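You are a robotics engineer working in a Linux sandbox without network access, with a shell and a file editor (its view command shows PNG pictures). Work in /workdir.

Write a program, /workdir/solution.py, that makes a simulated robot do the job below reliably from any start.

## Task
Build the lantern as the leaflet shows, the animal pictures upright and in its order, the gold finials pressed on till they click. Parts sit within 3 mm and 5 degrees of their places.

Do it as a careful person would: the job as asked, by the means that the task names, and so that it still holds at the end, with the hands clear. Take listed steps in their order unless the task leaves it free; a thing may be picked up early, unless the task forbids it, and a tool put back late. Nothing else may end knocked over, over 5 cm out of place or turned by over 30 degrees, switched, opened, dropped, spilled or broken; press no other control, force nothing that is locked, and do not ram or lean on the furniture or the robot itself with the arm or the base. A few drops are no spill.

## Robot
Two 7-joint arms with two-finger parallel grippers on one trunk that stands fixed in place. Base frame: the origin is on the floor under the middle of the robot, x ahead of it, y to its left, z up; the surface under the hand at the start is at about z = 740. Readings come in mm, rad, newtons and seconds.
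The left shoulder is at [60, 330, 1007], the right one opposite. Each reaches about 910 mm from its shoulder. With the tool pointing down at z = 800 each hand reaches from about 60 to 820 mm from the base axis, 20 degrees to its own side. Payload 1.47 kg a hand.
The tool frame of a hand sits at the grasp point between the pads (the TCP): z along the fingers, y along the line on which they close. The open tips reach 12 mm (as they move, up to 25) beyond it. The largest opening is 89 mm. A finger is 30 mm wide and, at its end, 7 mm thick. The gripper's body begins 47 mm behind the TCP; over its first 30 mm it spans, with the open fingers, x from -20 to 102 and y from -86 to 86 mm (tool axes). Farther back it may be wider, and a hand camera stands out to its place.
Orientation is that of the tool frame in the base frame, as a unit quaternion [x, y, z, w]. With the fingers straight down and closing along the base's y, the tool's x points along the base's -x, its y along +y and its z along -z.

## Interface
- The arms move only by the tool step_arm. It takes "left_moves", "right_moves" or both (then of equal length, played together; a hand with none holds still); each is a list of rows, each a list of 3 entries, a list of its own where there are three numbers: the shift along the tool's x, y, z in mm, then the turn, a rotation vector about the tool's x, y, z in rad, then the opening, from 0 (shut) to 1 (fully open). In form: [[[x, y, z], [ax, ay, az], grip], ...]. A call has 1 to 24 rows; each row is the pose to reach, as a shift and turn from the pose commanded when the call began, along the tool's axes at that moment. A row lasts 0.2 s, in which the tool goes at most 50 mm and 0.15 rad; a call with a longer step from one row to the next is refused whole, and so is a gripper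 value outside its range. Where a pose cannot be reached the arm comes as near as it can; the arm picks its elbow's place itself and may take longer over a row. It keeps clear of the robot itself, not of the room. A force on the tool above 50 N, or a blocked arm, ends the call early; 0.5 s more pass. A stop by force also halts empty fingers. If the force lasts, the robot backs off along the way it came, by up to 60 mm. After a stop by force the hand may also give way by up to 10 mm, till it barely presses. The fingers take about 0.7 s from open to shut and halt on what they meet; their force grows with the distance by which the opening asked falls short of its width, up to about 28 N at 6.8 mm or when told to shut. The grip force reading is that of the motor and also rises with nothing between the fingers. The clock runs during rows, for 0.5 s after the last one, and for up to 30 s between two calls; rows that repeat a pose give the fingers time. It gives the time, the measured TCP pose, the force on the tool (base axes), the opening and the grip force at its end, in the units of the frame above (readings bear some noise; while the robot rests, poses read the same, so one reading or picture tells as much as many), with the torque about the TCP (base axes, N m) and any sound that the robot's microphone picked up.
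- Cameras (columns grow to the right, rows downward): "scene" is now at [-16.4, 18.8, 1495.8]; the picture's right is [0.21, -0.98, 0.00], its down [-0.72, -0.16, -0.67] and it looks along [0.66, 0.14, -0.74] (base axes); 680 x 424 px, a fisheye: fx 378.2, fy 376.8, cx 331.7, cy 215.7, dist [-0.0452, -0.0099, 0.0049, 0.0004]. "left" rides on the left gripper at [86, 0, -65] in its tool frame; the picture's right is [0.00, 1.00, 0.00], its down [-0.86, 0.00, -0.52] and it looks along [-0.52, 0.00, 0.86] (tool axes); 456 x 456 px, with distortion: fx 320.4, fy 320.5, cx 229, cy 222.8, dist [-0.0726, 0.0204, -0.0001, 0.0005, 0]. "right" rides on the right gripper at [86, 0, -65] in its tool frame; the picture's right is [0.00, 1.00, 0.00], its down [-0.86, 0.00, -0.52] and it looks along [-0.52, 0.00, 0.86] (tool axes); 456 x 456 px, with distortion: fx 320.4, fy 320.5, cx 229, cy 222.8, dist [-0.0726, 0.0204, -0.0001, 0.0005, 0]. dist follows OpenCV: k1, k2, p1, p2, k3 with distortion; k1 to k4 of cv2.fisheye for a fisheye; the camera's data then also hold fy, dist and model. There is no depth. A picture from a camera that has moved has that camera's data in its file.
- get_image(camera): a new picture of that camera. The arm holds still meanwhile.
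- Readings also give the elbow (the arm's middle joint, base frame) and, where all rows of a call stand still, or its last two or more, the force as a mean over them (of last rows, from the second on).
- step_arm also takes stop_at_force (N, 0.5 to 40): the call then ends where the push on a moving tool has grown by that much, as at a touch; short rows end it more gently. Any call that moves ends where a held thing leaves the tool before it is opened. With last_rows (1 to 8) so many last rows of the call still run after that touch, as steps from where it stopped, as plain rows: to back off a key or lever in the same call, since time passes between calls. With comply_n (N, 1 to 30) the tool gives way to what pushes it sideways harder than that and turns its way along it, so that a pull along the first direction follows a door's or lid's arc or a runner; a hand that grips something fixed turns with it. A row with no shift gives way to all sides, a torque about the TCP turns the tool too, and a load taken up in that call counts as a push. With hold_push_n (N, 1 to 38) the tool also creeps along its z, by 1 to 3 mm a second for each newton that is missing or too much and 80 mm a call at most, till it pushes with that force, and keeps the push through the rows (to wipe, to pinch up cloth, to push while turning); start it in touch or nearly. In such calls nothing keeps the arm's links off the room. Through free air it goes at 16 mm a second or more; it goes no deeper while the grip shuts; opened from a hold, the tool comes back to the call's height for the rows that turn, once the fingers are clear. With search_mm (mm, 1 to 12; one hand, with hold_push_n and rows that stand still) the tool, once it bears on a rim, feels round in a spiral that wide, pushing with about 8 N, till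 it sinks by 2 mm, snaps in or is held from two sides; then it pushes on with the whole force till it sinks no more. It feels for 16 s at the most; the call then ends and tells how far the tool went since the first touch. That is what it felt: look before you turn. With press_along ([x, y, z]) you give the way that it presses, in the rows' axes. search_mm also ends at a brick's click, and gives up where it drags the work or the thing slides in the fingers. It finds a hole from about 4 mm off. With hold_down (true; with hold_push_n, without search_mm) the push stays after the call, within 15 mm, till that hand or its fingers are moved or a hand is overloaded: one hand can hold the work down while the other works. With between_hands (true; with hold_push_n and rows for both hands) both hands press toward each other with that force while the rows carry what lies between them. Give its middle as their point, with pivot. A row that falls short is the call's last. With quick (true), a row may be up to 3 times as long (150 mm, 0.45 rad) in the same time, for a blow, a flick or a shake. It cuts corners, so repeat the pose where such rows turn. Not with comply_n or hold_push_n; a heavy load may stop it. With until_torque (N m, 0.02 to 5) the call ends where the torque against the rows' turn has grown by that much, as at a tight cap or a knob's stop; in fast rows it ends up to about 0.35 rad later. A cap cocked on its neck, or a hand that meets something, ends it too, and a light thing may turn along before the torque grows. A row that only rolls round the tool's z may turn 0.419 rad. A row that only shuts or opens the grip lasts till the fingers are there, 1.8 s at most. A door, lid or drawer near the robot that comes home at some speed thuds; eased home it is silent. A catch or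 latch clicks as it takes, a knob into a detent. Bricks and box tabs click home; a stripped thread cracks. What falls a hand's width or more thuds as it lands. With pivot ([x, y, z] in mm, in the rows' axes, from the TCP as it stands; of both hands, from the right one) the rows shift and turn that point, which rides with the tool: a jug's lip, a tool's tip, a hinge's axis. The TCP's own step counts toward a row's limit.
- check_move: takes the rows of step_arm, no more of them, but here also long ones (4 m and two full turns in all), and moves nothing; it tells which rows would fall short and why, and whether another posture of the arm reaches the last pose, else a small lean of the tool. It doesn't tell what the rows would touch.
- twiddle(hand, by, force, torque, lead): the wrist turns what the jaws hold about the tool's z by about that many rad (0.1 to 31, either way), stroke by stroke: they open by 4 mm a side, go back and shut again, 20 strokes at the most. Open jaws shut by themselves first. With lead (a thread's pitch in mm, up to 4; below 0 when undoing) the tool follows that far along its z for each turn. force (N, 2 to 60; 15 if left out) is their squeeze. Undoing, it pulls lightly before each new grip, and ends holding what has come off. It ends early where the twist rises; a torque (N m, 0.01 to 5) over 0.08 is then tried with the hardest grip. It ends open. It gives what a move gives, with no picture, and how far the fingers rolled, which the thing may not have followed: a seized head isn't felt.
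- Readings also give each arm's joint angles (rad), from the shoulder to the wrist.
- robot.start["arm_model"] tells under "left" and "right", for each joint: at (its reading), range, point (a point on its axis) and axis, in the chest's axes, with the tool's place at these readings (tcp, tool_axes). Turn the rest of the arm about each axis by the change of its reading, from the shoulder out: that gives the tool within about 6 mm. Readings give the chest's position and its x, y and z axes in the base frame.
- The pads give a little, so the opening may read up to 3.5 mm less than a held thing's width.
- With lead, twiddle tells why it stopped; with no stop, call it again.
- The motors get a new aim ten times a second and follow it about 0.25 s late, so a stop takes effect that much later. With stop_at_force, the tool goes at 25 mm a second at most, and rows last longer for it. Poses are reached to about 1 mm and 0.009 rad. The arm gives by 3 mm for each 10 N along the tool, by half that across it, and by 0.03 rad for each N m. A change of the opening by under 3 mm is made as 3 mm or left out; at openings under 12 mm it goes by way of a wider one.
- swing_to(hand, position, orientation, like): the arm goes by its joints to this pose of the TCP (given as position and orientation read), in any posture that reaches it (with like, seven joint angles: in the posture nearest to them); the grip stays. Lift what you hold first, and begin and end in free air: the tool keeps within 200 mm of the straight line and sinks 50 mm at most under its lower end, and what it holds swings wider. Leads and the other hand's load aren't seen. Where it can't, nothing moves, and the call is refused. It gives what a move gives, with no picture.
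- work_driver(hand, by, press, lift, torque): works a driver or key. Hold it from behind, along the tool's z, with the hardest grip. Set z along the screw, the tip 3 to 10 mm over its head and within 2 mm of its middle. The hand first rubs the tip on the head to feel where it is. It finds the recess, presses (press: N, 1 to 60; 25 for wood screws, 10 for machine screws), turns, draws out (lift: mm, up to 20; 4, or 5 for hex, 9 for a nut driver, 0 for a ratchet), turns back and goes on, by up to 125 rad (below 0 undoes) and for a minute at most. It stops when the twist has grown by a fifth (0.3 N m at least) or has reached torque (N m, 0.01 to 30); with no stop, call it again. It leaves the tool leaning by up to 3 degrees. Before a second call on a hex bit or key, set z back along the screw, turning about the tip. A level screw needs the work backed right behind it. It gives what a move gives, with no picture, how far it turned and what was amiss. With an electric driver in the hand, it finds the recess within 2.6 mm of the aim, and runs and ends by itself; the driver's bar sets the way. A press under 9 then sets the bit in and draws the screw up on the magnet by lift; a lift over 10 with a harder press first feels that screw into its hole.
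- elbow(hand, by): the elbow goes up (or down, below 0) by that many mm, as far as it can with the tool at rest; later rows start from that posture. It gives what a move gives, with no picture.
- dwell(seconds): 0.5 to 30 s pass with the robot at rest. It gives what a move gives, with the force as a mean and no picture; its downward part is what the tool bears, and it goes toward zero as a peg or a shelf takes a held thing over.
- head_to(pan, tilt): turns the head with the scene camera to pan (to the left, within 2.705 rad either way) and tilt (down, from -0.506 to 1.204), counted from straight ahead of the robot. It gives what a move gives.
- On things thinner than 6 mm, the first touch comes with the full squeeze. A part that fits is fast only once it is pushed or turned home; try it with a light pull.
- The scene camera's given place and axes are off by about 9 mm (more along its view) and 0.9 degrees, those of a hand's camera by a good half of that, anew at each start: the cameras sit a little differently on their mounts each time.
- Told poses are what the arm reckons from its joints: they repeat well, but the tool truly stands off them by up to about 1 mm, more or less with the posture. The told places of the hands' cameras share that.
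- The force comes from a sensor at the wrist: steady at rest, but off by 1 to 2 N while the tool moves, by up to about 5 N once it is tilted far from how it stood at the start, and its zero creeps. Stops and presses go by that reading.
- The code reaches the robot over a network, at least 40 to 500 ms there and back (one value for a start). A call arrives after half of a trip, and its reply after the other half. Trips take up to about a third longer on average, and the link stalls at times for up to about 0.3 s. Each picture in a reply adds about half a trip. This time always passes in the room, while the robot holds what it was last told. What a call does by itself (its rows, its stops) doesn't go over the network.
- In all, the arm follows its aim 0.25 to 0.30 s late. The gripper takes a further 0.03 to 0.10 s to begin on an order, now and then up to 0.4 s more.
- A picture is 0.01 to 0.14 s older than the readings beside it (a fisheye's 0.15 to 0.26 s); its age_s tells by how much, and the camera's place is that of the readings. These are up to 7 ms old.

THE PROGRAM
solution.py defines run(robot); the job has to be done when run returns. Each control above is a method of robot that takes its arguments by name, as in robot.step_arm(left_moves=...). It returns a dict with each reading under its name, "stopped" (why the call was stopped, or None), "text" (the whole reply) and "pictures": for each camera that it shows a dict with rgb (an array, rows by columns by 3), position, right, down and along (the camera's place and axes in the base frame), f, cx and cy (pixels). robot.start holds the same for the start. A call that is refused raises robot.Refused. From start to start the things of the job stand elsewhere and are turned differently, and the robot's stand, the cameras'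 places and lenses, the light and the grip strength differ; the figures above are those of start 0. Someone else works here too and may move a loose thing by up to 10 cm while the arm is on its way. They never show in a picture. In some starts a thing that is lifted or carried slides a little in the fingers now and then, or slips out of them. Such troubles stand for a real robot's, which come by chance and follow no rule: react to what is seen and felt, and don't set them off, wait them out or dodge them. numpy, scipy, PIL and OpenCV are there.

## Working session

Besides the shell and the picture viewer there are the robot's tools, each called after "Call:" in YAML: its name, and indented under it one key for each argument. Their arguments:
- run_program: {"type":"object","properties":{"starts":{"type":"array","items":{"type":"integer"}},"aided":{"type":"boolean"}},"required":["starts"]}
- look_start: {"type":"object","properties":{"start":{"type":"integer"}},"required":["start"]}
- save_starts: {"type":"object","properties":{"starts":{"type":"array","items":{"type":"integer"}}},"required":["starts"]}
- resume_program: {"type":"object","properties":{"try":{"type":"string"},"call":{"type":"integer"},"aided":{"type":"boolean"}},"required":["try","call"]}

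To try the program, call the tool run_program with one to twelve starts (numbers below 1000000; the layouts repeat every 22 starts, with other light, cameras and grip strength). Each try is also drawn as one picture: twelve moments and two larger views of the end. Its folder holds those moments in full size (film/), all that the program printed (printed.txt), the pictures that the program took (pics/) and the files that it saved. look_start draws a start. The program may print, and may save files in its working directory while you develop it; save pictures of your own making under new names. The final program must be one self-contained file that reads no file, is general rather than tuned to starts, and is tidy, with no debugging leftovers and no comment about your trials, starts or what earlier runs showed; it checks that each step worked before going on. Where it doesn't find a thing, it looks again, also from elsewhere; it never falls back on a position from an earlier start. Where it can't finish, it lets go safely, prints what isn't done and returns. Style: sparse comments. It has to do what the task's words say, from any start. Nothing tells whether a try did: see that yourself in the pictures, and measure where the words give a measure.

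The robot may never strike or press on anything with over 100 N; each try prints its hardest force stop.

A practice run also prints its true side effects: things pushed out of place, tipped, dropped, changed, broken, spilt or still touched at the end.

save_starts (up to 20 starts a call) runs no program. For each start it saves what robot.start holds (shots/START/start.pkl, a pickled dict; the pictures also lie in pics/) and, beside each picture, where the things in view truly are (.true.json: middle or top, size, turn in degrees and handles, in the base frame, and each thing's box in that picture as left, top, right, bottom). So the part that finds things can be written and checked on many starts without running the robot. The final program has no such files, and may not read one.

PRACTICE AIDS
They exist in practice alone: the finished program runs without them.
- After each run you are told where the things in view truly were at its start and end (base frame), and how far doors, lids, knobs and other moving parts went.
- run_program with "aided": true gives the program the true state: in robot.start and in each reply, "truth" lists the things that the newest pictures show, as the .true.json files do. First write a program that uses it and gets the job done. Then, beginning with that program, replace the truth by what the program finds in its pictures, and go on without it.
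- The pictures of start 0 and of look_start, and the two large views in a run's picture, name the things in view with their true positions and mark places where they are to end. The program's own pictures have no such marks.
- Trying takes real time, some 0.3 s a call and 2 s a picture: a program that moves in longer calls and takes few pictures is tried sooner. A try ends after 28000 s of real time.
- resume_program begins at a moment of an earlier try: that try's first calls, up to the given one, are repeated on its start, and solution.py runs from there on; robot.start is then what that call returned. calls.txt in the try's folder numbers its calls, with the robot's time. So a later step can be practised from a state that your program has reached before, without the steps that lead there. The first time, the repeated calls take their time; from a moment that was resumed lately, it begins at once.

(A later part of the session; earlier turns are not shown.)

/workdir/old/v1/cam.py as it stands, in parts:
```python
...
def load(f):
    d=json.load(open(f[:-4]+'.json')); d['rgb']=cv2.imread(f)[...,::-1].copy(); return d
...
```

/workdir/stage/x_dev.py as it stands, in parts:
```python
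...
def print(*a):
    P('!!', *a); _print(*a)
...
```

Call:
run_program:
  starts: [11012,11013,11014,11015,11016,11017,11018,11019,11020,11021,13200,13201]

```text
start 11012: the program ran to its end; ended at 1410 s after 701 calls; force stops 0; side effects: none; picture: runs/059_start11012/film.png
truly, at the start (base frame, mm): electric candle middle [533.0, -188.0, 778.0], turned -28.0 degrees; grooved post middle [731.0, 378.0, 828.0], turned -95.0 degrees; grooved post middle [727.0, 328.0, 828.0], turned -95.0 degrees; grooved post middle [723.0, 278.0, 828.0], turned -95.0 degrees; grooved post middle [719.0, 228.0, 828.0], turned -95.0 degrees; rabbit pane middle [567.0, 656.0, 794.0], turned -92.0 degrees; fret rail middle [366.0, 103.0, 751.0], turned -27.0 degrees; dog pane middle [562.0, 536.0, 794.0], turned -92.0 degrees; fret rail middle [700.0, -232.0, 751.0], turned 82.0 degrees; cat pane middle [622.0, -1.0, 794.0], turned -89.0 degrees; fret rail middle [379.0, -196.0, 751.0], turned -2.0 degrees; bear pane middle [623.0, -121.0, 794.0], turned -89.0 degrees; fret rail middle [705.0, -54.0, 751.0], turned -125.0 degrees; top frame middle [433.0, 329.0, 761.0], turned -92.0 degrees; lantern roof middle [464.0, 496.0, 770.0], turned -87.0 degrees; gold finial middle [469.0, -179.0, 749.0], turned -6.0 degrees
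truly, at the end (base frame, mm): grooved post middle [488.0, 98.0, 830.0], turned 180.0 degrees; grooved post middle [488.0, 202.0, 830.0], turned -180.0 degrees; grooved post middle [592.0, 98.0, 830.0], turned 180.0 degrees; grooved post middle [592.0, 202.0, 830.0], turned -180.0 degrees; rabbit pane middle [488.0, 149.0, 816.0], turned -89.0 degrees; fret rail middle [488.0, 150.0, 875.0], turned 90.0 degrees; top frame middle [540.0, 150.0, 892.0], turned -90.0 degrees; lantern roof middle [541.0, 150.0, 920.0], turned -90.0 degrees; gold finial middle [592.0, 202.0, 910.0], turned 30.0 degrees; gold finial middle [488.0, 98.0, 910.0], turned -151.0 degrees; gold finial middle [592.0, 98.0, 910.0], turned -109.0 degrees; gold finial middle [488.0, 202.0, 910.0], turned 152.0 degrees; frame rest middle [433.0, 328.0, 748.0], turned -92.0 degrees
candle: it went astray
rail: it went astray
frame: it went astray
finial: it lies otherwise than it seemed
the lantern is built

start 11013: the program ran to its end; ended at 1177 s after 599 calls; force stops 0; side effects: none; picture: runs/059_start11013/film.png
truly, at the start (base frame, mm): electric candle middle [726.0, 206.0, 778.0], turned 18.0 degrees; grooved post middle [725.0, 426.0, 828.0], turned -108.0 degrees; grooved post middle [710.0, 378.0, 828.0], turned -108.0 degrees; grooved post middle [694.0, 330.0, 828.0], turned -108.0 degrees; grooved post middle [679.0, 283.0, 828.0], turned -108.0 degrees; rabbit pane middle [636.0, 665.0, 794.0], turned -114.0 degrees; fret rail middle [482.0, -6.0, 751.0], turned 16.0 degrees; dog pane middle [588.0, 555.0, 794.0], turned -114.0 degrees; fret rail middle [742.0, 104.0, 751.0], turned -88.0 degrees; cat pane middle [663.0, -50.0, 794.0], turned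 -90.0 degrees; fret rail middle [420.0, -107.0, 751.0], turned 11.0 degrees; bear pane middle [663.0, -170.0, 794.0], turned -90.0 degrees; fret rail middle [591.0, 13.0, 751.0], turned -108.0 degrees; top frame middle [434.0, 387.0, 761.0], turned -99.0 degrees; lantern roof middle [396.0, 533.0, 770.0], turned -165.0 degrees; gold finial middle [369.0, 254.0, 749.0], turned -49.0 degrees
truly, at the end (base frame, mm): electric candle middle [540.0, 201.0, 788.0], turned -5.0 degrees; grooved post middle [488.0, 148.0, 830.0], turned 180.0 degrees; grooved post middle [488.0, 253.0, 830.0], turned -180.0 degrees; grooved post middle [591.0, 147.0, 830.0], turned -180.0 degrees; grooved post middle [592.0, 253.0, 830.0], turned 180.0 degrees; rabbit pane middle [488.0, 201.0, 816.0], turned -90.0 degrees; fret rail middle [539.0, 147.0, 875.0], turned 179.0 degrees; dog pane middle [539.0, 148.0, 816.0], turned -1.0 degrees; fret rail middle [540.0, 253.0, 875.0], turned -1.0 degrees; cat pane middle [592.0, 201.0, 816.0], turned -90.0 degrees; fret rail middle [591.0, 201.0, 875.0], turned -91.0 degrees; bear pane middle [540.0, 252.0, 816.0], turned 179.0 degrees; fret rail middle [488.0, 201.0, 875.0], turned -91.0 degrees; top frame middle [568.0, 136.0, 854.0], turned -163.0 degrees; lantern roof middle [396.0, 533.0, 770.0], turned -165.0 degrees; gold finial middle [369.0, 254.0, 749.0], turned -49.0 degrees
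frame: it went astray
skipped a view: the left arm was stopped: stopped (left hand): the held thing left the tool; the commanded pose is now the measured one
frame: it went astray
frame: it went astray
frame: no grip reaches it
frame: no grip reaches it
frame: step_arm was refused: the rows must be a list of 1 to 24 entries
frame: no grip reaches it
frame: no grip reaches it
frame: no grip reaches it
frame: no grip reaches it
frame: no grip reaches it
frame: no grip reaches it
frame: no grip reaches it
frame: no grip reaches it
giving up: no grip reaches it
not built in: 1 x frame, 4 x finial, 1 x roof

start 11014: the program ran to its end; ended at 1273 s after 646 calls; force stops 0; side effects: none; picture: runs/059_start11014/film.png
truly, at the start (base frame, mm): electric candle middle [664.0, -337.0, 778.0], turned -30.0 degrees; grooved post middle [727.0, 334.0, 828.0], turned -69.0 degrees; grooved post middle [745.0, 287.0, 828.0], turned -69.0 degrees; grooved post middle [763.0, 240.0, 828.0], turned -69.0 degrees; grooved post middle [780.0, 194.0, 828.0], turned -69.0 degrees; rabbit pane middle [693.0, 614.0, 794.0], turned -111.0 degrees; fret rail middle [709.0, 40.0, 751.0], turned -79.0 degrees; dog pane middle [650.0, 502.0, 794.0], turned -111.0 degrees; fret rail middle [437.0, -207.0, 751.0], turned -116.0 degrees; cat pane middle [713.0, -100.0, 794.0], turned -90.0 degrees; fret rail middle [807.0, 59.0, 751.0], turned 101.0 degrees; bear pane middle [713.0, -220.0, 794.0], turned -90.0 degrees; fret rail middle [433.0, -28.0, 751.0], turned 95.0 degrees; top frame middle [509.0, 337.0, 761.0], turned -90.0 degrees; lantern roof middle [398.0, 512.0, 770.0], turned -58.0 degrees; gold finial middle [522.0, -157.0, 749.0], turned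 -82.0 degrees
truly, at the end (base frame, mm): grooved post middle [642.0, 202.0, 830.0], turned 180.0 degrees; grooved post middle [642.0, 98.0, 830.0], turned -180.0 degrees; grooved post middle [538.0, 202.0, 830.0], turned 0.0 degrees; grooved post middle [538.0, 98.0, 830.0], turned -90.0 degrees; rabbit pane middle [538.0, 150.0, 816.0], turned -90.0 degrees; fret rail middle [538.0, 150.0, 875.0], turned -90.0 degrees; top frame middle [590.0, 150.0, 892.0], turned 0.0 degrees; lantern roof middle [590.0, 150.0, 920.0], turned -91.0 degrees; gold finial middle [642.0, 98.0, 910.0], turned -73.0 degrees; gold finial middle [538.0, 202.0, 910.0], turned 180.0 degrees; gold finial middle [538.0, 98.0, 910.0], turned -136.0 degrees; gold finial middle [642.0, 202.0, 910.0], turned 104.0 degrees
finial: it lies otherwise than it seemed
finial: it lies otherwise than it seemed
the lantern is built

start 11015: the program ran to its end; ended at 1240 s after 625 calls; force stops 0; side effects: none; picture: runs/059_start11015/film.png
truly, at the start (base frame, mm): electric candle middle [649.0, -290.0, 778.0], turned -116.0 degrees; grooved post middle [730.0, 309.0, 828.0], turned -92.0 degrees; grooved post middle [729.0, 259.0, 828.0], turned -92.0 degrees; grooved post middle [727.0, 209.0, 828.0], turned -92.0 degrees; grooved post middle [726.0, 159.0, 828.0], turned -92.0 degrees; rabbit pane middle [677.0, 559.0, 794.0], turned -83.0 degrees; fret rail middle [787.0, -174.0, 751.0], turned -86.0 degrees; dog pane middle [691.0, 439.0, 794.0], turned -83.0 degrees; fret rail middle [523.0, -125.0, 751.0], turned -115.0 degrees; cat pane middle [727.0, -128.0, 794.0], turned -89.0 degrees; fret rail middle [426.0, 50.0, 751.0], turned -135.0 degrees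; bear pane middle [729.0, -248.0, 794.0], turned -89.0 degrees; fret rail middle [584.0, -211.0, 751.0], turned -90.0 degrees; top frame middle [469.0, 276.0, 761.0], turned -87.0 degrees; lantern roof middle [563.0, 433.0, 770.0], turned -103.0 degrees; gold finial middle [620.0, -346.0, 749.0], turned -161.0 degrees
truly, at the end (base frame, mm): grooved post middle [538.0, 152.0, 830.0], turned -180.0 degrees; grooved post middle [642.0, 48.0, 830.0], turned 180.0 degrees; grooved post middle [642.0, 152.0, 830.0], turned 180.0 degrees; grooved post middle [538.0, 48.0, 830.0], turned 180.0 degrees; rabbit pane middle [538.0, 99.0, 816.0], turned -90.0 degrees; cat pane middle [642.0, 100.0, 816.0], turned -90.0 degrees; fret rail middle [538.0, 99.0, 875.0], turned -90.0 degrees; top frame middle [590.0, 100.0, 892.0], turned -90.0 degrees; lantern roof middle [590.0, 100.0, 920.0], turned 180.0 degrees; gold finial middle [642.0, 152.0, 910.0], turned 106.0 degrees; gold finial middle [642.0, 48.0, 910.0], turned -108.0 degrees; gold finial middle [538.0, 152.0, 910.0], turned 152.0 degrees; gold finial middle [538.0, 48.0, 910.0], turned -120.0 degrees
the lantern is built

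start 11016: the program ran to its end; ended at 1176 s after 606 calls; force stops 0; side effects: none; picture: runs/059_start11016/film.png
truly, at the start (base frame, mm): electric candle middle [571.0, -233.0, 778.0], turned 98.0 degrees; grooved post middle [715.0, 305.0, 828.0], turned -104.0 degrees; grooved post middle [703.0, 257.0, 828.0], turned -104.0 degrees; grooved post middle [690.0, 208.0, 828.0], turned -104.0 degrees; grooved post middle [678.0, 160.0, 828.0], turned -104.0 degrees; rabbit pane middle [642.0, 587.0, 794.0], turned -87.0 degrees; fret rail middle [397.0, -97.0, 751.0], turned 23.0 degrees; dog pane middle [647.0, 467.0, 794.0], turned -87.0 degrees; fret rail middle [522.0, -62.0, 751.0], turned -117.0 degrees; cat pane middle [643.0, -169.0, 794.0], turned -82.0 degrees; fret rail middle [389.0, 162.0, 751.0], turned -69.0 degrees; bear pane middle [660.0, -288.0, 794.0], turned -82.0 degrees; fret rail middle [850.0, -191.0, 751.0], turned 82.0 degrees; top frame middle [512.0, 310.0, 761.0], turned -67.0 degrees; lantern roof middle [459.0, 620.0, 770.0], turned -48.0 degrees; gold finial middle [439.0, -370.0, 749.0], turned 133.0 degrees
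truly, at the end (base frame, mm): grooved post middle [488.0, 48.0, 830.0], turned 179.0 degrees; grooved post middle [488.0, 152.0, 830.0], turned -180.0 degrees; grooved post middle [592.0, 48.0, 830.0], turned 180.0 degrees; grooved post middle [592.0, 152.0, 830.0], turned -180.0 degrees; rabbit pane middle [488.0, 99.0, 816.0], turned -89.0 degrees; fret rail middle [488.0, 100.0, 875.0], turned 90.0 degrees; top frame middle [540.0, 100.0, 892.0], turned 180.0 degrees; lantern roof middle [540.0, 100.0, 920.0], turned -90.0 degrees; gold finial middle [592.0, 152.0, 910.0], turned 29.0 degrees; gold finial middle [592.0, 48.0, 910.0], turned -106.0 degrees; gold finial middle [488.0, 48.0, 910.0], turned -126.0 degrees; gold finial middle [488.0, 152.0, 910.0], turned 136.0 degrees; pane stand middle [653.0, -228.0, 750.0], turned -82.0 degrees
finial: it lies otherwise than it seemed
the lantern is built

start 11017: the program ran to its end; ended at 1235 s after 608 calls; force stops 0; side effects: none; picture: runs/059_start11017/film.png
truly, at the start (base frame, mm): electric candle middle [315.0, -26.0, 778.0], turned -156.0 degrees; grooved post middle [693.0, 270.0, 828.0], turned -95.0 degrees; grooved post middle [688.0, 220.0, 828.0], turned -95.0 degrees; grooved post middle [684.0, 170.0, 828.0], turned -95.0 degrees; grooved post middle [679.0, 120.0, 828.0], turned -95.0 degrees; rabbit pane middle [652.0, 538.0, 794.0], turned -92.0 degrees; fret rail middle [452.0, -237.0, 751.0], turned 135.0 degrees; dog pane middle [649.0, 418.0, 794.0], turned -92.0 degrees; fret rail middle [376.0, -322.0, 751.0], turned 110.0 degrees; cat pane middle [662.0, -201.0, 794.0], turned -88.0 degrees; fret rail middle [443.0, -117.0, 751.0], turned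 -24.0 degrees; bear pane middle [665.0, -321.0, 794.0], turned -88.0 degrees; fret rail middle [589.0, -364.0, 751.0], turned 101.0 degrees; top frame middle [410.0, 250.0, 761.0], turned -66.0 degrees; lantern roof middle [396.0, 437.0, 770.0], turned 80.0 degrees; gold finial middle [608.0, -244.0, 749.0], turned 168.0 degrees
truly, at the end (base frame, mm): grooved post middle [488.0, -2.0, 830.0], turned 180.0 degrees; grooved post middle [488.0, 102.0, 830.0], turned 180.0 degrees; grooved post middle [592.0, -2.0, 830.0], turned 180.0 degrees; grooved post middle [592.0, 102.0, 830.0], turned -180.0 degrees; rabbit pane middle [488.0, 50.0, 816.0], turned -90.0 degrees; fret rail middle [488.0, 50.0, 875.0], turned -90.0 degrees; cat pane middle [593.0, 50.0, 816.0], turned 90.0 degrees; top frame middle [540.0, 50.0, 892.0], turned 90.0 degrees; lantern roof middle [541.0, 50.0, 919.0], turned -1.0 degrees; gold finial middle [592.0, 102.0, 910.0], turned 62.0 degrees; gold finial middle [488.0, 102.0, 910.0], turned 135.0 degrees; gold finial middle [592.0, -2.0, 910.0], turned -30.0 degrees; gold finial middle [488.0, -2.0, 910.0], turned -138.0 degrees; pane stand middle [663.0, -261.0, 750.0], turned -88.0 degrees
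finial: it lies otherwise than it seemed
finial: it lies otherwise than it seemed
finial: it lies otherwise than it seemed
the lantern is built

start 11018: the program ran to its end; ended at 1253 s after 608 calls; force stops 0; side effects: none; picture: runs/059_start11018/film.png
truly, at the start (base frame, mm): electric candle middle [442.0, -25.0, 778.0], turned -115.0 degrees; grooved post middle [694.0, 277.0, 828.0], turned -91.0 degrees; grooved post middle [693.0, 227.0, 828.0], turned -91.0 degrees; grooved post middle [692.0, 177.0, 828.0], turned -91.0 degrees; grooved post middle [692.0, 127.0, 828.0], turned -91.0 degrees; rabbit pane middle [655.0, 560.0, 794.0], turned -96.0 degrees; fret rail middle [752.0, -252.0, 751.0], turned 102.0 degrees; dog pane middle [642.0, 440.0, 794.0], turned -96.0 degrees; fret rail middle [385.0, -134.0, 751.0], turned 79.0 degrees; cat pane middle [641.0, -213.0, 794.0], turned -120.0 degrees; fret rail middle [656.0, -39.0, 751.0], turned 19.0 degrees; bear pane middle [580.0, -317.0, 794.0], turned -120.0 degrees; fret rail middle [419.0, -262.0, 751.0], turned 126.0 degrees; top frame middle [500.0, 298.0, 761.0], turned -53.0 degrees; lantern roof middle [499.0, 465.0, 770.0], turned -57.0 degrees; gold finial middle [485.0, -152.0, 749.0], turned -101.0 degrees
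truly, at the end (base frame, mm): grooved post middle [488.0, 48.0, 830.0], turned 180.0 degrees; grooved post middle [488.0, 152.0, 830.0], turned -180.0 degrees; grooved post middle [592.0, 48.0, 830.0], turned 179.0 degrees; grooved post middle [592.0, 152.0, 830.0], turned -180.0 degrees; rabbit pane middle [488.0, 99.0, 816.0], turned -90.0 degrees; cat pane middle [592.0, 100.0, 816.0], turned -90.0 degrees; fret rail middle [488.0, 99.0, 875.0], turned 90.0 degrees; top frame middle [540.0, 100.0, 892.0], turned 0.0 degrees; lantern roof middle [540.0, 101.0, 920.0], turned -90.0 degrees; gold finial middle [592.0, 48.0, 910.0], turned -106.0 degrees; gold finial middle [488.0, 152.0, 910.0], turned 134.0 degrees; gold finial middle [488.0, 48.0, 910.0], turned -135.0 degrees; gold finial middle [592.0, 152.0, 910.0], turned 62.0 degrees; pane stand middle [610.0, -265.0, 750.0], turned -120.0 degrees
rail: no room for the left arm
finial: it lies otherwise than it seemed
finial: it lies otherwise than it seemed
the lantern is built

start 11019: the program ran to its end; ended at 1231 s after 602 calls; force stops 0; side effects: none; picture: runs/059_start11019/film.png
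truly, at the start (base frame, mm): electric candle middle [273.0, -143.0, 778.0], turned 108.0 degrees; grooved post middle [703.0, 292.0, 828.0], turned -78.0 degrees; grooved post middle [713.0, 243.0, 828.0], turned -78.0 degrees; grooved post middle [723.0, 194.0, 828.0], turned -78.0 degrees; grooved post middle [733.0, 145.0, 828.0], turned -78.0 degrees; rabbit pane middle [652.0, 563.0, 794.0], turned -92.0 degrees; fret rail middle [665.0, -86.0, 751.0], turned 39.0 degrees; dog pane middle [647.0, 443.0, 794.0], turned -92.0 degrees; fret rail middle [411.0, -258.0, 751.0], turned -91.0 degrees; cat pane middle [663.0, -200.0, 794.0], turned -90.0 degrees; fret rail middle [554.0, -254.0, 751.0], turned -89.0 degrees; bear pane middle [663.0, -320.0, 794.0], turned -90.0 degrees; fret rail middle [471.0, -111.0, 751.0], turned 121.0 degrees; top frame middle [438.0, 221.0, 761.0], turned -86.0 degrees; lantern roof middle [387.0, 442.0, 770.0], turned 62.0 degrees; gold finial middle [393.0, 76.0, 749.0], turned 168.0 degrees
truly, at the end (base frame, mm): grooved post middle [488.0, 102.0, 830.0], turned 179.0 degrees; grooved post middle [592.0, -2.0, 830.0], turned -180.0 degrees; grooved post middle [592.0, 102.0, 830.0], turned -180.0 degrees; grooved post middle [488.0, -2.0, 830.0], turned 0.0 degrees; rabbit pane middle [488.0, 49.0, 816.0], turned -90.0 degrees; fret rail middle [488.0, 50.0, 875.0], turned -90.0 degrees; top frame middle [540.0, 50.0, 892.0], turned 180.0 degrees; lantern roof middle [540.0, 50.0, 919.0], turned -1.0 degrees; gold finial middle [592.0, -2.0, 910.0], turned -29.0 degrees; gold finial middle [592.0, 102.0, 910.0], turned 60.0 degrees; gold finial middle [488.0, -2.0, 910.0], turned -120.0 degrees; gold finial middle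 [488.0, 102.0, 910.0], turned 132.0 degrees; pane stand middle [665.0, -260.0, 750.0], turned -90.0 degrees
rail: no room for the left arm
the lantern is built

start 11020: the program ran to its end; ended at 1172 s after 585 calls; force stops 0; side effects: none; picture: runs/059_start11020/film.png
truly, at the start (base frame, mm): electric candle middle [420.0, -62.0, 778.0], turned 97.0 degrees; grooved post middle [738.0, 350.0, 828.0], turned -93.0 degrees; grooved post middle [736.0, 300.0, 828.0], turned -93.0 degrees; grooved post middle [734.0, 250.0, 828.0], turned -93.0 degrees; grooved post middle [731.0, 200.0, 828.0], turned -93.0 degrees; rabbit pane middle [645.0, 527.0, 794.0], turned -86.0 degrees; fret rail middle [731.0, 63.0, 751.0], turned -27.0 degrees; dog pane middle [654.0, 408.0, 794.0], turned -86.0 degrees; fret rail middle [509.0, -60.0, 751.0], turned -48.0 degrees; cat pane middle [663.0, -150.0, 794.0], turned -90.0 degrees; fret rail middle [665.0, -36.0, 751.0], turned -140.0 degrees; bear pane middle [663.0, -270.0, 794.0], turned -90.0 degrees; fret rail middle [582.0, -100.0, 751.0], turned 99.0 degrees; top frame middle [497.0, 308.0, 761.0], turned -74.0 degrees; lantern roof middle [340.0, 424.0, 770.0], turned -105.0 degrees; gold finial middle [590.0, -216.0, 749.0], turned -15.0 degrees
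truly, at the end (base frame, mm): grooved post middle [488.0, 152.0, 830.0], turned 180.0 degrees; grooved post middle [592.0, 48.0, 830.0], turned 180.0 degrees; grooved post middle [592.0, 152.0, 830.0], turned -179.0 degrees; grooved post middle [488.0, 48.0, 830.0], turned 0.0 degrees; rabbit pane middle [488.0, 100.0, 816.0], turned -90.0 degrees; fret rail middle [488.0, 100.0, 875.0], turned -90.0 degrees; top frame middle [540.0, 100.0, 892.0], turned -180.0 degrees; lantern roof middle [541.0, 100.0, 920.0], turned -180.0 degrees; gold finial middle [488.0, 48.0, 910.0], turned -136.0 degrees; gold finial middle [593.0, 152.0, 910.0], turned 31.0 degrees; gold finial middle [488.0, 152.0, 910.0], turned 136.0 degrees; gold finial middle [592.0, 48.0, 910.0], turned -91.0 degrees
candle: it went astray
the lantern is built

start 11021: the program ran to its end; ended at 1230 s after 616 calls; force stops 0; side effects: none; picture: runs/059_start11021/film.png
truly, at the start (base frame, mm): electric candle middle [715.0, 111.0, 778.0], turned -142.0 degrees; grooved post middle [685.0, 346.0, 828.0], turned -82.0 degrees; grooved post middle [692.0, 297.0, 828.0], turned -82.0 degrees; grooved post middle [698.0, 247.0, 828.0], turned -82.0 degrees; grooved post middle [705.0, 198.0, 828.0], turned -82.0 degrees; rabbit pane middle [656.0, 588.0, 794.0], turned -97.0 degrees; fret rail middle [343.0, -80.0, 751.0], turned 13.0 degrees; dog pane middle [643.0, 469.0, 794.0], turned -97.0 degrees; fret rail middle [720.0, -72.0, 751.0], turned 105.0 degrees; cat pane middle [601.0, -81.0, 794.0], turned -106.0 degrees; fret rail middle [604.0, -350.0, 751.0], turned -145.0 degrees; bear pane middle [569.0, -196.0, 794.0], turned -106.0 degrees; fret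 rail middle [414.0, -193.0, 751.0], turned 163.0 degrees; top frame middle [530.0, 345.0, 761.0], turned -90.0 degrees; lantern roof middle [541.0, 548.0, 770.0], turned -174.0 degrees; gold finial middle [622.0, 304.0, 749.0], turned 85.0 degrees
truly, at the end (base frame, mm): grooved post middle [488.0, 98.0, 830.0], turned 180.0 degrees; grooved post middle [488.0, 202.0, 830.0], turned 180.0 degrees; grooved post middle [592.0, 98.0, 830.0], turned 180.0 degrees; grooved post middle [592.0, 202.0, 830.0], turned 180.0 degrees; rabbit pane middle [488.0, 150.0, 816.0], turned -90.0 degrees; fret rail middle [488.0, 150.0, 875.0], turned 90.0 degrees; top frame middle [540.0, 150.0, 892.0], turned 0.0 degrees; lantern roof middle [541.0, 150.0, 920.0], turned 180.0 degrees; gold finial middle [488.0, 202.0, 910.0], turned 119.0 degrees; gold finial middle [592.0, 98.0, 910.0], turned -74.0 degrees; gold finial middle [488.0, 98.0, 910.0], turned -136.0 degrees; gold finial middle [592.0, 202.0, 910.0], turned 34.0 degrees; pane stand middle [586.0, -139.0, 750.0], turned -105.0 degrees
finial: it lies otherwise than it seemed
finial: it lies otherwise than it seemed
the lantern is built

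start 13200: the program ran to its end; ended at 1263 s after 618 calls; force stops 0; side effects: none; picture: runs/059_start13200/film.png
truly, at the start (base frame, mm): electric candle middle [666.0, 199.0, 778.0], turned 113.0 degrees; grooved post middle [693.0, 441.0, 828.0], turned -85.0 degrees; grooved post middle [698.0, 391.0, 828.0], turned -85.0 degrees; grooved post middle [702.0, 341.0, 828.0], turned -85.0 degrees; grooved post middle [707.0, 292.0, 828.0], turned -85.0 degrees; rabbit pane middle [625.0, 685.0, 794.0], turned -79.0 degrees; fret rail middle [475.0, -93.0, 751.0], turned 3.0 degrees; dog pane middle [648.0, 567.0, 794.0], turned -79.0 degrees; fret rail middle [477.0, -202.0, 751.0], turned 171.0 degrees; cat pane middle [605.0, -45.0, 794.0], turned -93.0 degrees; fret rail middle [617.0, -308.0, 751.0], turned 125.0 degrees; bear pane middle [599.0, -165.0, 794.0], turned -93.0 degrees; fret rail middle [493.0, -8.0, 751.0], turned 175.0 degrees; top frame middle [483.0, 436.0, 761.0], turned -99.0 degrees; lantern roof middle [396.0, 673.0, 770.0], turned 4.0 degrees; gold finial middle [413.0, 271.0, 749.0], turned -57.0 degrees
truly, at the end (base frame, mm): grooved post middle [488.0, 148.0, 830.0], turned -180.0 degrees; grooved post middle [488.0, 252.0, 830.0], turned 180.0 degrees; grooved post middle [592.0, 148.0, 830.0], turned 180.0 degrees; grooved post middle [592.0, 252.0, 830.0], turned -180.0 degrees; rabbit pane middle [488.0, 201.0, 816.0], turned -90.0 degrees; fret rail middle [488.0, 200.0, 875.0], turned 90.0 degrees; top frame middle [540.0, 200.0, 892.0], turned 180.0 degrees; lantern roof middle [541.0, 199.0, 920.0], turned 0.0 degrees; gold finial middle [488.0, 148.0, 910.0], turned -134.0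 degrees; gold finial middle [488.0, 252.0, 910.0], turned 150.0 degrees; gold finial middle [592.0, 252.0, 910.0], turned 61.0 degrees; gold finial middle [592.0, 148.0, 910.0], turned -74.0 degrees; frame rest middle [483.0, 436.0, 748.0], turned -99.0 degrees
rail: the fingers missed it
rail: it went astray
finial: it lies otherwise than it seemed
the lantern is built

start 13201: the program ran to its end; ended at 1214 s after 617 calls; force stops 0; side effects: none; picture: runs/059_start13201/film.png
truly, at the start (base frame, mm): electric candle middle [552.0, -326.0, 778.0], turned 57.0 degrees; grooved post middle [727.0, 304.0, 828.0], turned -105.0 degrees; grooved post middle [714.0, 256.0, 828.0], turned -105.0 degrees; grooved post middle [700.0, 208.0, 828.0], turned -105.0 degrees; grooved post middle [687.0, 160.0, 828.0], turned -105.0 degrees; rabbit pane middle [640.0, 612.0, 794.0], turned -93.0 degrees; fret rail middle [464.0, -51.0, 751.0], turned -131.0 degrees; dog pane middle [634.0, 493.0, 794.0], turned -93.0 degrees; fret rail middle [580.0, -138.0, 751.0], turned -113.0 degrees; cat pane middle [667.0, -152.0, 794.0], turned -86.0 degrees; fret rail middle [751.0, -229.0, 751.0], turned -83.0 degrees; bear pane middle [675.0, -272.0, 794.0], turned -86.0 degrees; fret rail middle [722.0, 29.0, 751.0], turned 145.0 degrees; top frame middle [475.0, 315.0, 761.0], turned -125.0 degrees; lantern roof middle [542.0, 543.0, 770.0], turned -174.0 degrees; gold finial middle [369.0, -54.0, 749.0], turned 16.0 degrees
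truly, at the end (base frame, mm): grooved post middle [488.0, 48.0, 830.0], turned -180.0 degrees; grooved post middle [488.0, 152.0, 830.0], turned -180.0 degrees; grooved post middle [592.0, 48.0, 830.0], turned 180.0 degrees; grooved post middle [592.0, 152.0, 830.0], turned -180.0 degrees; rabbit pane middle [488.0, 100.0, 816.0], turned -90.0 degrees; fret rail middle [488.0, 100.0, 875.0], turned 90.0 degrees; cat pane middle [592.0, 100.0, 816.0], turned -90.0 degrees; top frame middle [540.0, 100.0, 892.0], turned 180.0 degrees; lantern roof middle [540.0, 100.0, 919.0], turned -180.0 degrees; gold finial middle [592.0, 152.0, 910.0], turned 30.0 degrees; gold finial middle [488.0, 152.0, 910.0], turned 136.0 degrees; gold finial middle [488.0, 48.0, 910.0], turned -147.0 degrees; gold finial middle [592.0, 48.0, 910.0], turned -94.0 degrees
candle: it went astray
the lantern is built
```

```bash
cd /workdir/runs/059_start11013; ls; ls pics | tail -30; tail -130 calls.txt | cut -c1-220 | head -90
```

```text
calls.txt
film
film.png
pics
printed.txt
solution.py
595_left.json
595_left.png
598_left.json
598_left.png
601_left.json
601_left.png
605_left.json
605_left.png
610_right.json
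610_right.png
614_right.json
614_right.png
620_left.json
620_left.png
623_left.json
623_left.png
626_scene.json
626_scene.png
629_left.json
629_left.png
632_left.json
632_left.png
635_left.json
635_left.png
639_left.json
639_left.png
644_right.json
644_right.png
648_right.json
648_right.png
469 896.5 s step_arm
470 897.7 s dwell
471 897.9 s get_image
472 900.0 s swing_to
473 901.1 s dwell
474 901.3 s get_image
475 907.6 s swing_to
476 908.9 s dwell
477 909.1 s get_image
478 911.1 s swing_to
479 912.3 s dwell
480 912.5 s get_image
481 914.6 s swing_to
482 915.8 s dwell
483 915.9 s get_image
484 918.4 s swing_to
485 919.6 s dwell
486 919.8 s get_image
487 922.3 s swing_to
488 923.8 s swing_to
489 925.0 s dwell
490 925.1 s get_image
491 926.9 s swing_to
492 928.3 s swing_to
493 930.8 s swing_to
494 931.9 s dwell
495 932.1 s get_image
496 934.9 s swing_to
497 936.5 s swing_to
498 937.6 s dwell
499 937.8 s get_image
500 961.5 s step_arm
501 964.3 s swing_to
502 966.9 s swing_to
503 969.2 s swing_to
504 970.9 s swing_to
505 976.3 s step_arm
506 977.9 s step_arm
507 979.5 s swing_to
508 981.0 s step_arm
509 982.1 s dwell
510 982.3 s get_image
511 984.3 s swing_to
512 985.5 s dwell
513 985.6 s get_image
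514 993.5 s swing_to
515 995.0 s swing_to
516 996.2 s dwell
517 996.4 s get_image
518 998.5 s swing_to
519 999.7 s dwell
520 999.9 s get_image
521 1002.0 s swing_to
522 1003.1 s dwell
523 1003.3 s get_image
524 1005.9 s swing_to
525 1007.0 s dwell
526 1007.2 s get_image
527 1009.8 s swing_to
528 1011.4 s swing_to
529 1012.5 s dwell
530 1012.7 s get_image
531 1014.5 s swing_to
532 1015.9 s swing_to
533 1018.4 s swing_to
534 1019.5 s dwell
535 1019.7 s get_image
536 1021.8 s swing_to
537 1024.2 s swing_to
538 1025.3 s dwell
539 1025.5 s get_image
540 1049.4 s swing_to
541 1050.6 s dwell
542 1050.7 s get_image
543 1052.9 s swing_to
544 1054.0 s dwell
545 1054.2 s get_image
546 1056.5 s swing_to
547 1057.6 s dwell
548 1057.8 s get_image
549 1059.7 s swing_to
550 1060.9 s dwell
551 1061.0 s get_image
552 1063.0 s swing_to
553 1064.5 s swing_to
554 1065.6 s dwell
555 1065.8 s get_image
556 1067.8 s swing_to
557 1069.2 s swing_to
558 1072.0 s swing_to
```

View /workdir/runs/059_start11013/film.png

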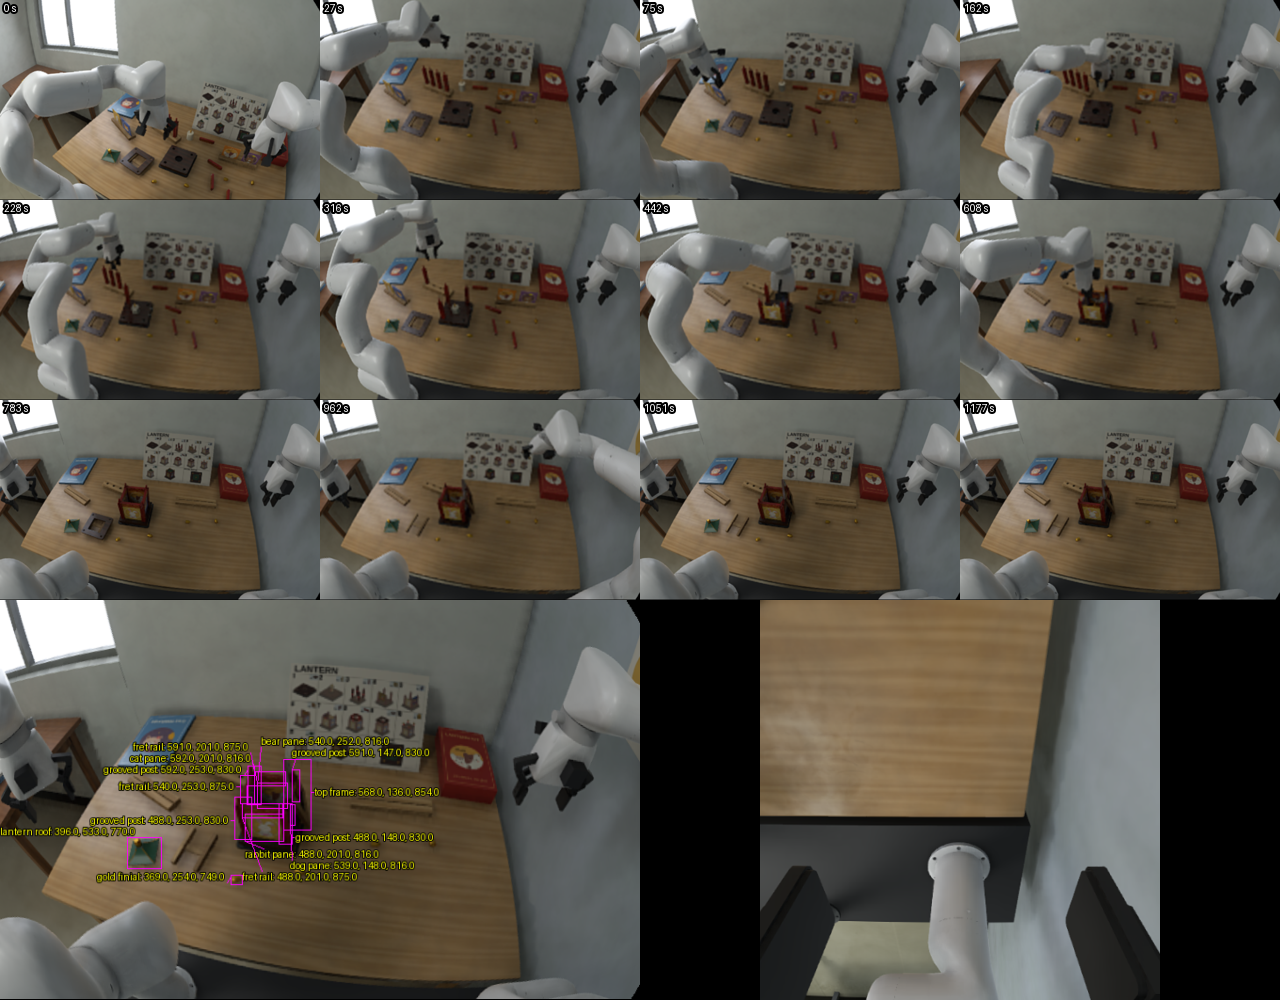

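```bash
cd /workdir/runs/059_start11013; sed -n 425,472p calls.txt | tr '\n' ';'; echo; ls pics | grep png | tail -62 | tr '\n' ' '; cat printed.txt
```

```text
425 804.6 s swing_to;426 806.0 s step_arm;427 807.2 s dwell;428 807.4 s get_image;429 809.2 s swing_to;430 811.6 s swing_to;431 812.7 s dwell;432 813.0 s get_image;433 834.2 s step_arm;434 836.9 s swing_to;435 838.8 s swing_to;436 840.9 s swing_to;437 842.0 s step_arm;438 843.2 s dwell;439 843.3 s get_image;440 845.6 s step_arm;441 846.7 s swing_to;442 847.9 s dwell;443 848.1 s get_image;444 850.8 s step_arm;445 854.1 s step_arm;446 855.4 s step_arm;447 857.6 s step_arm;448 859.5 s step_arm;449 861.6 s swing_to;450 863.5 s swing_to;451 866.4 s swing_to;452 867.8 s step_arm;453 869.0 s dwell;454 869.2 s get_image;455 871.1 s swing_to;456 872.4 s dwell;457 872.5 s get_image;458 878.0 s step_arm;459 882.0 s swing_to;460 883.0 s step_arm;461 884.2 s dwell;462 884.4 s get_image;463 885.9 s swing_to;464 887.0 s step_arm;465 888.1 s dwell;466 888.3 s get_image;467 891.5 s step_arm;468 895.2 s swing_to;469 896.5 s step_arm;470 897.7 s dwell;471 897.9 s get_image;472 900.0 s swing_to;
349_left.png 355_left.png 364_left.png 373_left.png 378_left.png 387_left.png 395_left.png 400_left.png 408_left.png 417_left.png 421_left.png 430_left.png 439_left.png 443_left.png 452_left.png 455_scene.png 458_left.png 461_left.png 464_left.png 468_left.png 474_right.png 478_right.png 486_left.png 490_left.png 501_left.png 504_left.png 510_left.png 514_left.png 519_left.png 522_left.png 525_scene.png 528_left.png 531_left.png 534_left.png 538_left.png 543_right.png 547_right.png 559_left.png 562_left.png 566_scene.png 569_left.png 572_left.png 575_left.png 579_left.png 584_right.png 588_right.png 592_scene.png 595_left.png 598_left.png 601_left.png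 605_left.png 610_right.png 614_right.png 620_left.png 623_left.png 626_scene.png 629_left.png 632_left.png 635_left.png 639_left.png 644_right.png 648_right.png frame: it went astray
skipped a view: the left arm was stopped: stopped (left hand): the held thing left the tool; the commanded pose is now the measured one
frame: it went astray
frame: it went astray
frame: no grip reaches it
frame: no grip reaches it
frame: step_arm was refused: the rows must be a list of 1 to 24 entries
frame: no grip reaches it
frame: no grip reaches it
frame: no grip reaches it
frame: no grip reaches it
frame: no grip reaches it
frame: no grip reaches it
frame: no grip reaches it
frame: no grip reaches it
giving up: no grip reaches it
not built in: 1 x frame, 4 x finial, 1 x roof
```

```bash
cd /workdir/runs/059_start11013; python3 - <<'EOF'
from PIL import Image, ImageDraw
names = '443_left 452_left 455_scene 478_right 486_left 490_left 501_left 504_left 510_left 514_left 519_left 525_scene'.split()
W = Image.new('RGB', (456*4, 456*3))
for k, n in enumerate(names):
    im = Image.open('pics/%s.png' % n).convert('RGB')
    if 'scene' in n: im = im.crop((120, 0, 576, 424))
    ImageDraw.Draw(im).text((4, 4), n, fill=(255, 255, 0))
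    W.paste(im, (456*(k % 4), 456*(k//4)))
W.save('/tmp/m1.png')
EOF
sed -n 400,425p calls.txt | tr '\n' ';'
```

```text
400 766.8 s step_arm;401 769.5 s step_arm;402 770.6 s swing_to;403 774.3 s swing_to;404 775.8 s step_arm;405 776.9 s dwell;406 777.1 s get_image;407 781.5 s swing_to;408 782.6 s dwell;409 782.8 s get_image;410 785.1 s swing_to;411 786.2 s dwell;412 786.4 s get_image;413 788.3 s swing_to;414 789.5 s dwell;415 789.6 s get_image;416 792.1 s swing_to;417 793.3 s dwell;418 793.5 s get_image;419 795.3 s swing_to;420 797.6 s swing_to;421 798.8 s dwell;422 799.0 s get_image;423 800.8 s swing_to;424 802.2 s swing_to;425 804.6 s swing_to;
```

View /tmp/m1.png

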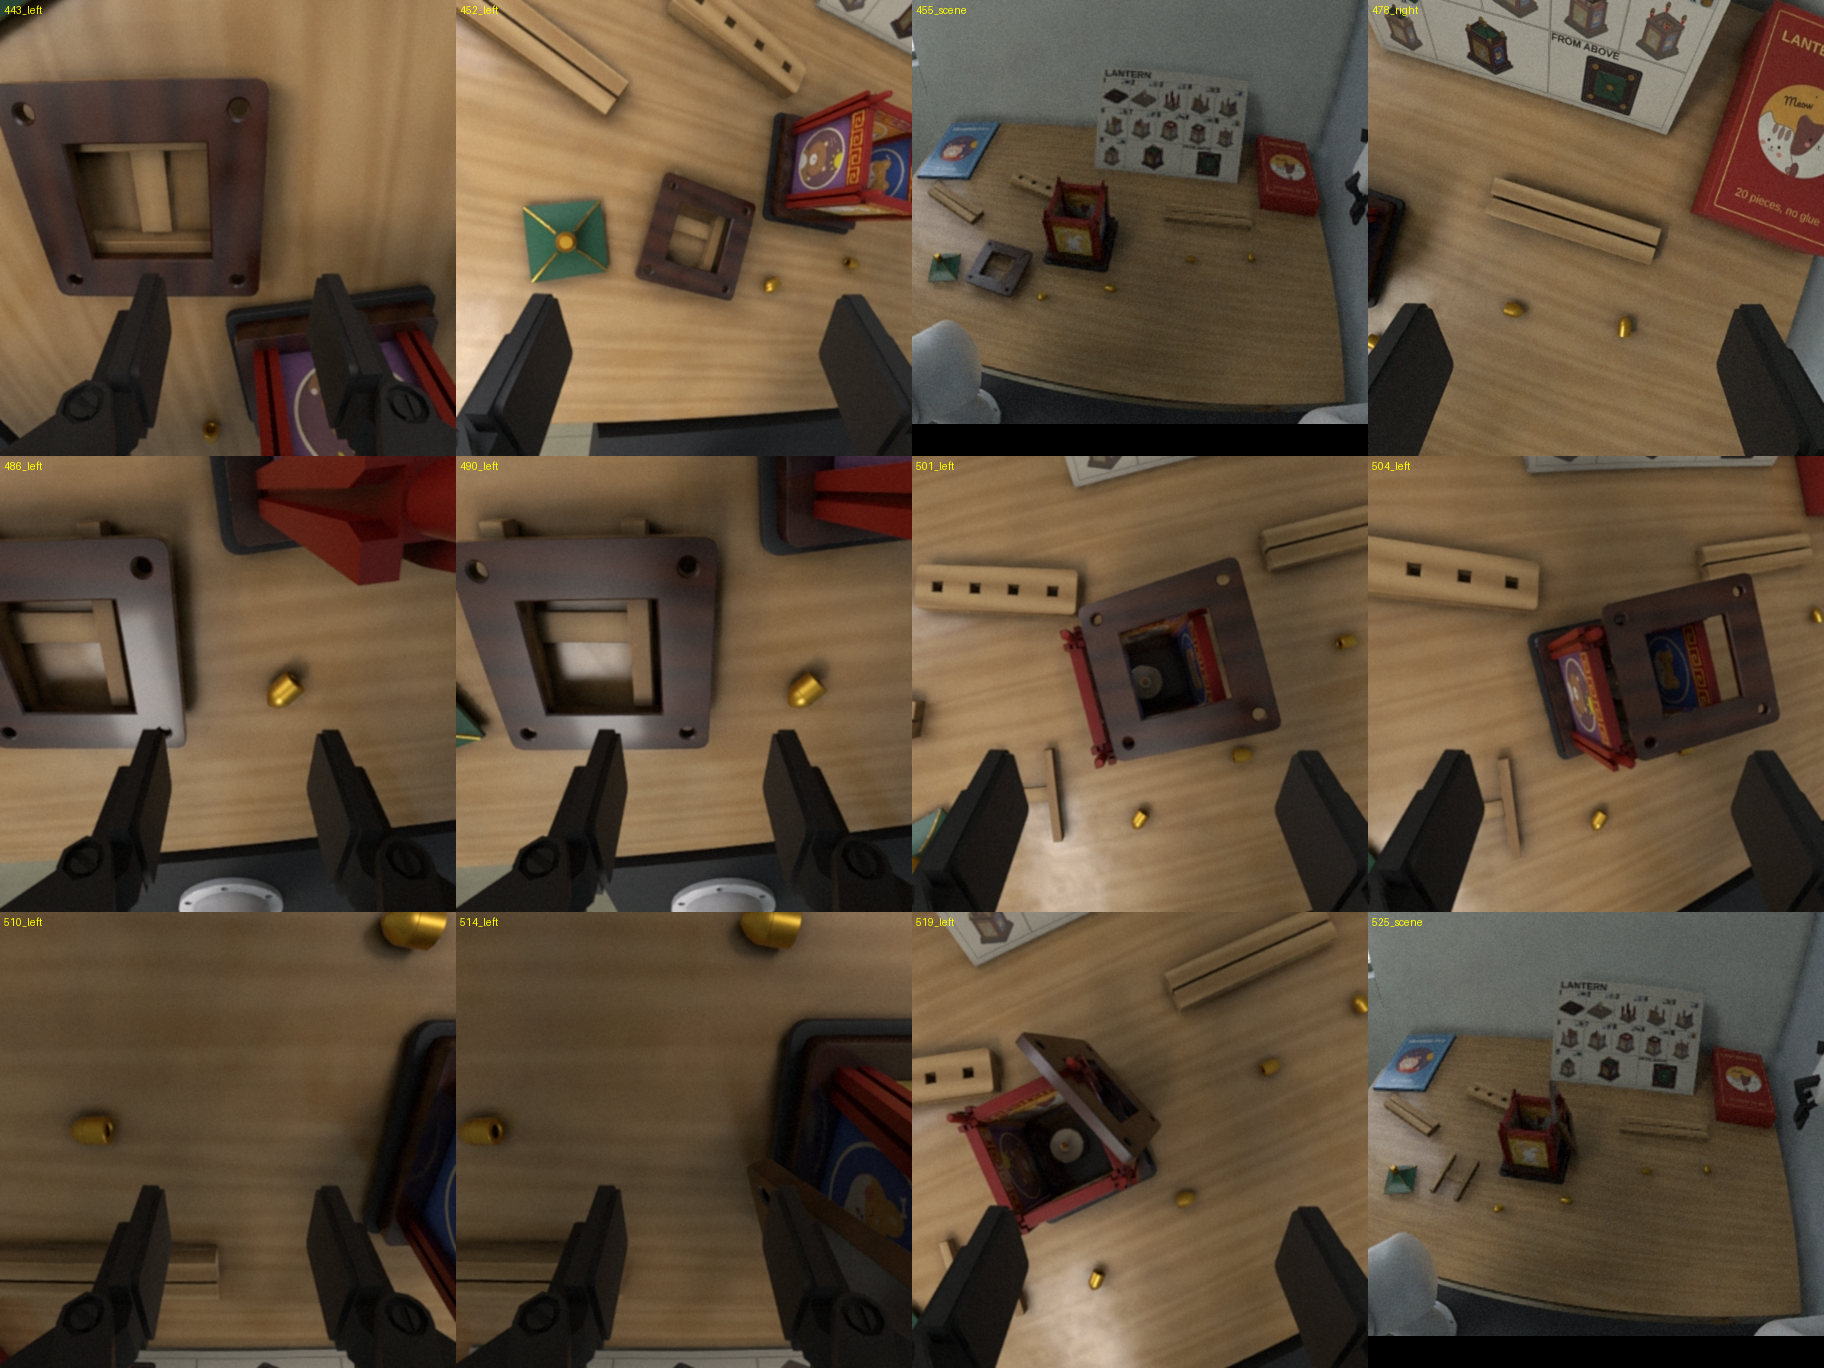

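```bash
cd /workdir/runs/059_start11013; python3 - <<'EOF'
import os, json
calls = [l.split() for l in open('calls.txt') if l[0].isdigit()]
pics = sorted(p for p in os.listdir('pics') if p.endswith('.png'))
g = [c for c in calls if c[3] == 'get_image']
print(len(g), len(pics), pics[:5])
m = dict(zip([c[0] for c in g][::-1], pics[::-1]))
for c in calls[385:512]:
    p = m.get(c[0], '')
    extra = ''
    if p:
        j = json.load(open('pics/' + p[:-4] + '.json'))
        extra = [round(v) for v in j['position']]
    print(c[0], c[1], c[3], p, extra, end=' | ' if not p else '\n')
EOF
head -5 calls.txt; ls film
```

```text
114 117 ['000_left.png', '000_right.png', '000_scene.png', '003_scene.png', '011_scene.png']
386 737.4 step_arm   | 387 742.9 step_arm   | 388 748.3 step_arm   | 389 750.4 step_arm   | 390 751.5 step_arm   | 391 753.7 step_arm   | 392 754.9 dwell   | 393 755.1 get_image 439_left.png [602, 252, 1057]
394 757.7 swing_to   | 395 759.0 step_arm   | 396 760.1 dwell   | 397 760.3 get_image 443_left.png [498, 461, 923]
398 762.0 step_arm   | 399 765.5 step_arm   | 400 766.8 step_arm   | 401 769.5 step_arm   | 402 770.6 swing_to   | 403 774.3 swing_to   | 404 775.8 step_arm   | 405 776.9 dwell   | 406 777.1 get_image 452_left.png [414, 529, 1135]
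407 781.5 swing_to   | 408 782.6 dwell   | 409 782.8 get_image 455_scene.png [-16, 13, 1494]
410 785.1 swing_to   | 411 786.2 dwell   | 412 786.4 get_image 458_left.png [402, 644, 1191]
413 788.3 swing_to   | 414 789.5 dwell   | 415 789.6 get_image 461_left.png [661, 614, 1191]
416 792.1 swing_to   | 417 793.3 dwell   | 418 793.5 get_image 464_left.png [700, 287, 1191]
419 795.3 swing_to   | 420 797.6 swing_to   | 421 798.8 dwell   | 422 799.0 get_image 468_left.png [402, 265, 1190]
423 800.8 swing_to   | 424 802.2 swing_to   | 425 804.6 swing_to   | 426 806.0 step_arm   | 427 807.2 dwell   | 428 807.4 get_image 474_right.png [327, -196, 1181]
429 809.2 swing_to   | 430 811.6 swing_to   | 431 812.7 dwell   | 432 813.0 get_image 478_right.png [670, -135, 1191]
433 834.2 step_arm   | 434 836.9 swing_to   | 435 838.8 swing_to   | 436 840.9 swing_to   | 437 842.0 step_arm   | 438 843.2 dwell   | 439 843.3 get_image 486_left.png [493, 272, 929]
440 845.6 step_arm   | 441 846.7 swing_to   | 442 847.9 dwell   | 443 848.1 get_image 490_left.png [499, 316, 927]
444 850.8 step_arm   | 445 854.1 step_arm   | 446 855.4 step_arm   | 447 857.6 step_arm   | 448 859.5 step_arm   | 449 861.6 swing_to   | 450 863.5 swing_to   | 451 866.4 swing_to   | 452 867.8 step_arm   | 453 869.0 dwell   | 454 869.2 get_image 501_left.png [541, 199, 1161]
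455 871.1 swing_to   | 456 872.4 dwell   | 457 872.5 get_image 504_left.png [579, 337, 1135]
458 878.0 step_arm   | 459 882.0 swing_to   | 460 883.0 step_arm   | 461 884.2 dwell   | 462 884.4 get_image 510_left.png [424, 23, 922]
463 885.9 swing_to   | 464 887.0 step_arm   | 465 888.1 dwell   | 466 888.3 get_image 514_left.png [424, 68, 923]
467 891.5 step_arm   | 468 895.2 swing_to   | 469 896.5 step_arm   | 470 897.7 dwell   | 471 897.9 get_image 519_left.png [512, 117, 1160]
472 900.0 swing_to   | 473 901.1 dwell   | 474 901.3 get_image 522_left.png [574, 247, 1135]
475 907.6 swing_to   | 476 908.9 dwell   | 477 909.1 get_image 525_scene.png [-16, 13, 1494]
478 911.1 swing_to   | 479 912.3 dwell   | 480 912.5 get_image 528_left.png [401, 645, 1191]
481 914.6 swing_to   | 482 915.8 dwell   | 483 915.9 get_image 531_left.png [661, 616, 1190]
484 918.4 swing_to   | 485 919.6 dwell   | 486 919.8 get_image 534_left.png [701, 287, 1190]
487 922.3 swing_to   | 488 923.8 swing_to   | 489 925.0 dwell   | 490 925.1 get_image 538_left.png [400, 265, 1190]
491 926.9 swing_to   | 492 928.3 swing_to   | 493 930.8 swing_to   | 494 931.9 dwell   | 495 932.1 get_image 543_right.png [326, -196, 1181]
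496 934.9 swing_to   | 497 936.5 swing_to   | 498 937.6 dwell   | 499 937.8 get_image 547_right.png [670, -134, 1190]
500 961.5 step_arm   | 501 964.3 swing_to   | 502 966.9 swing_to   | 503 969.2 swing_to   | 504 970.9 swing_to   | 505 976.3 step_arm   | 506 977.9 step_arm   | 507 979.5 swing_to   | 508 981.0 step_arm   | 509 982.1 dwell   | 510 982.3 get_image 559_left.png [770, 680, 1152]
511 984.3 swing_to   | 512 985.5 dwell   | 1 1.4 s head_to
2 2.7 s dwell
3 2.8 s get_image
4 5.8 s swing_to
5 8.2 s swing_to
00_0s.png
01_27s.png
02_75s.png
03_162s.png
04_228s.png
05_316s.png
06_442s.png
07_608s.png
08_783s.png
09_962s.png
10_1051s.png
11_1177s.png
```

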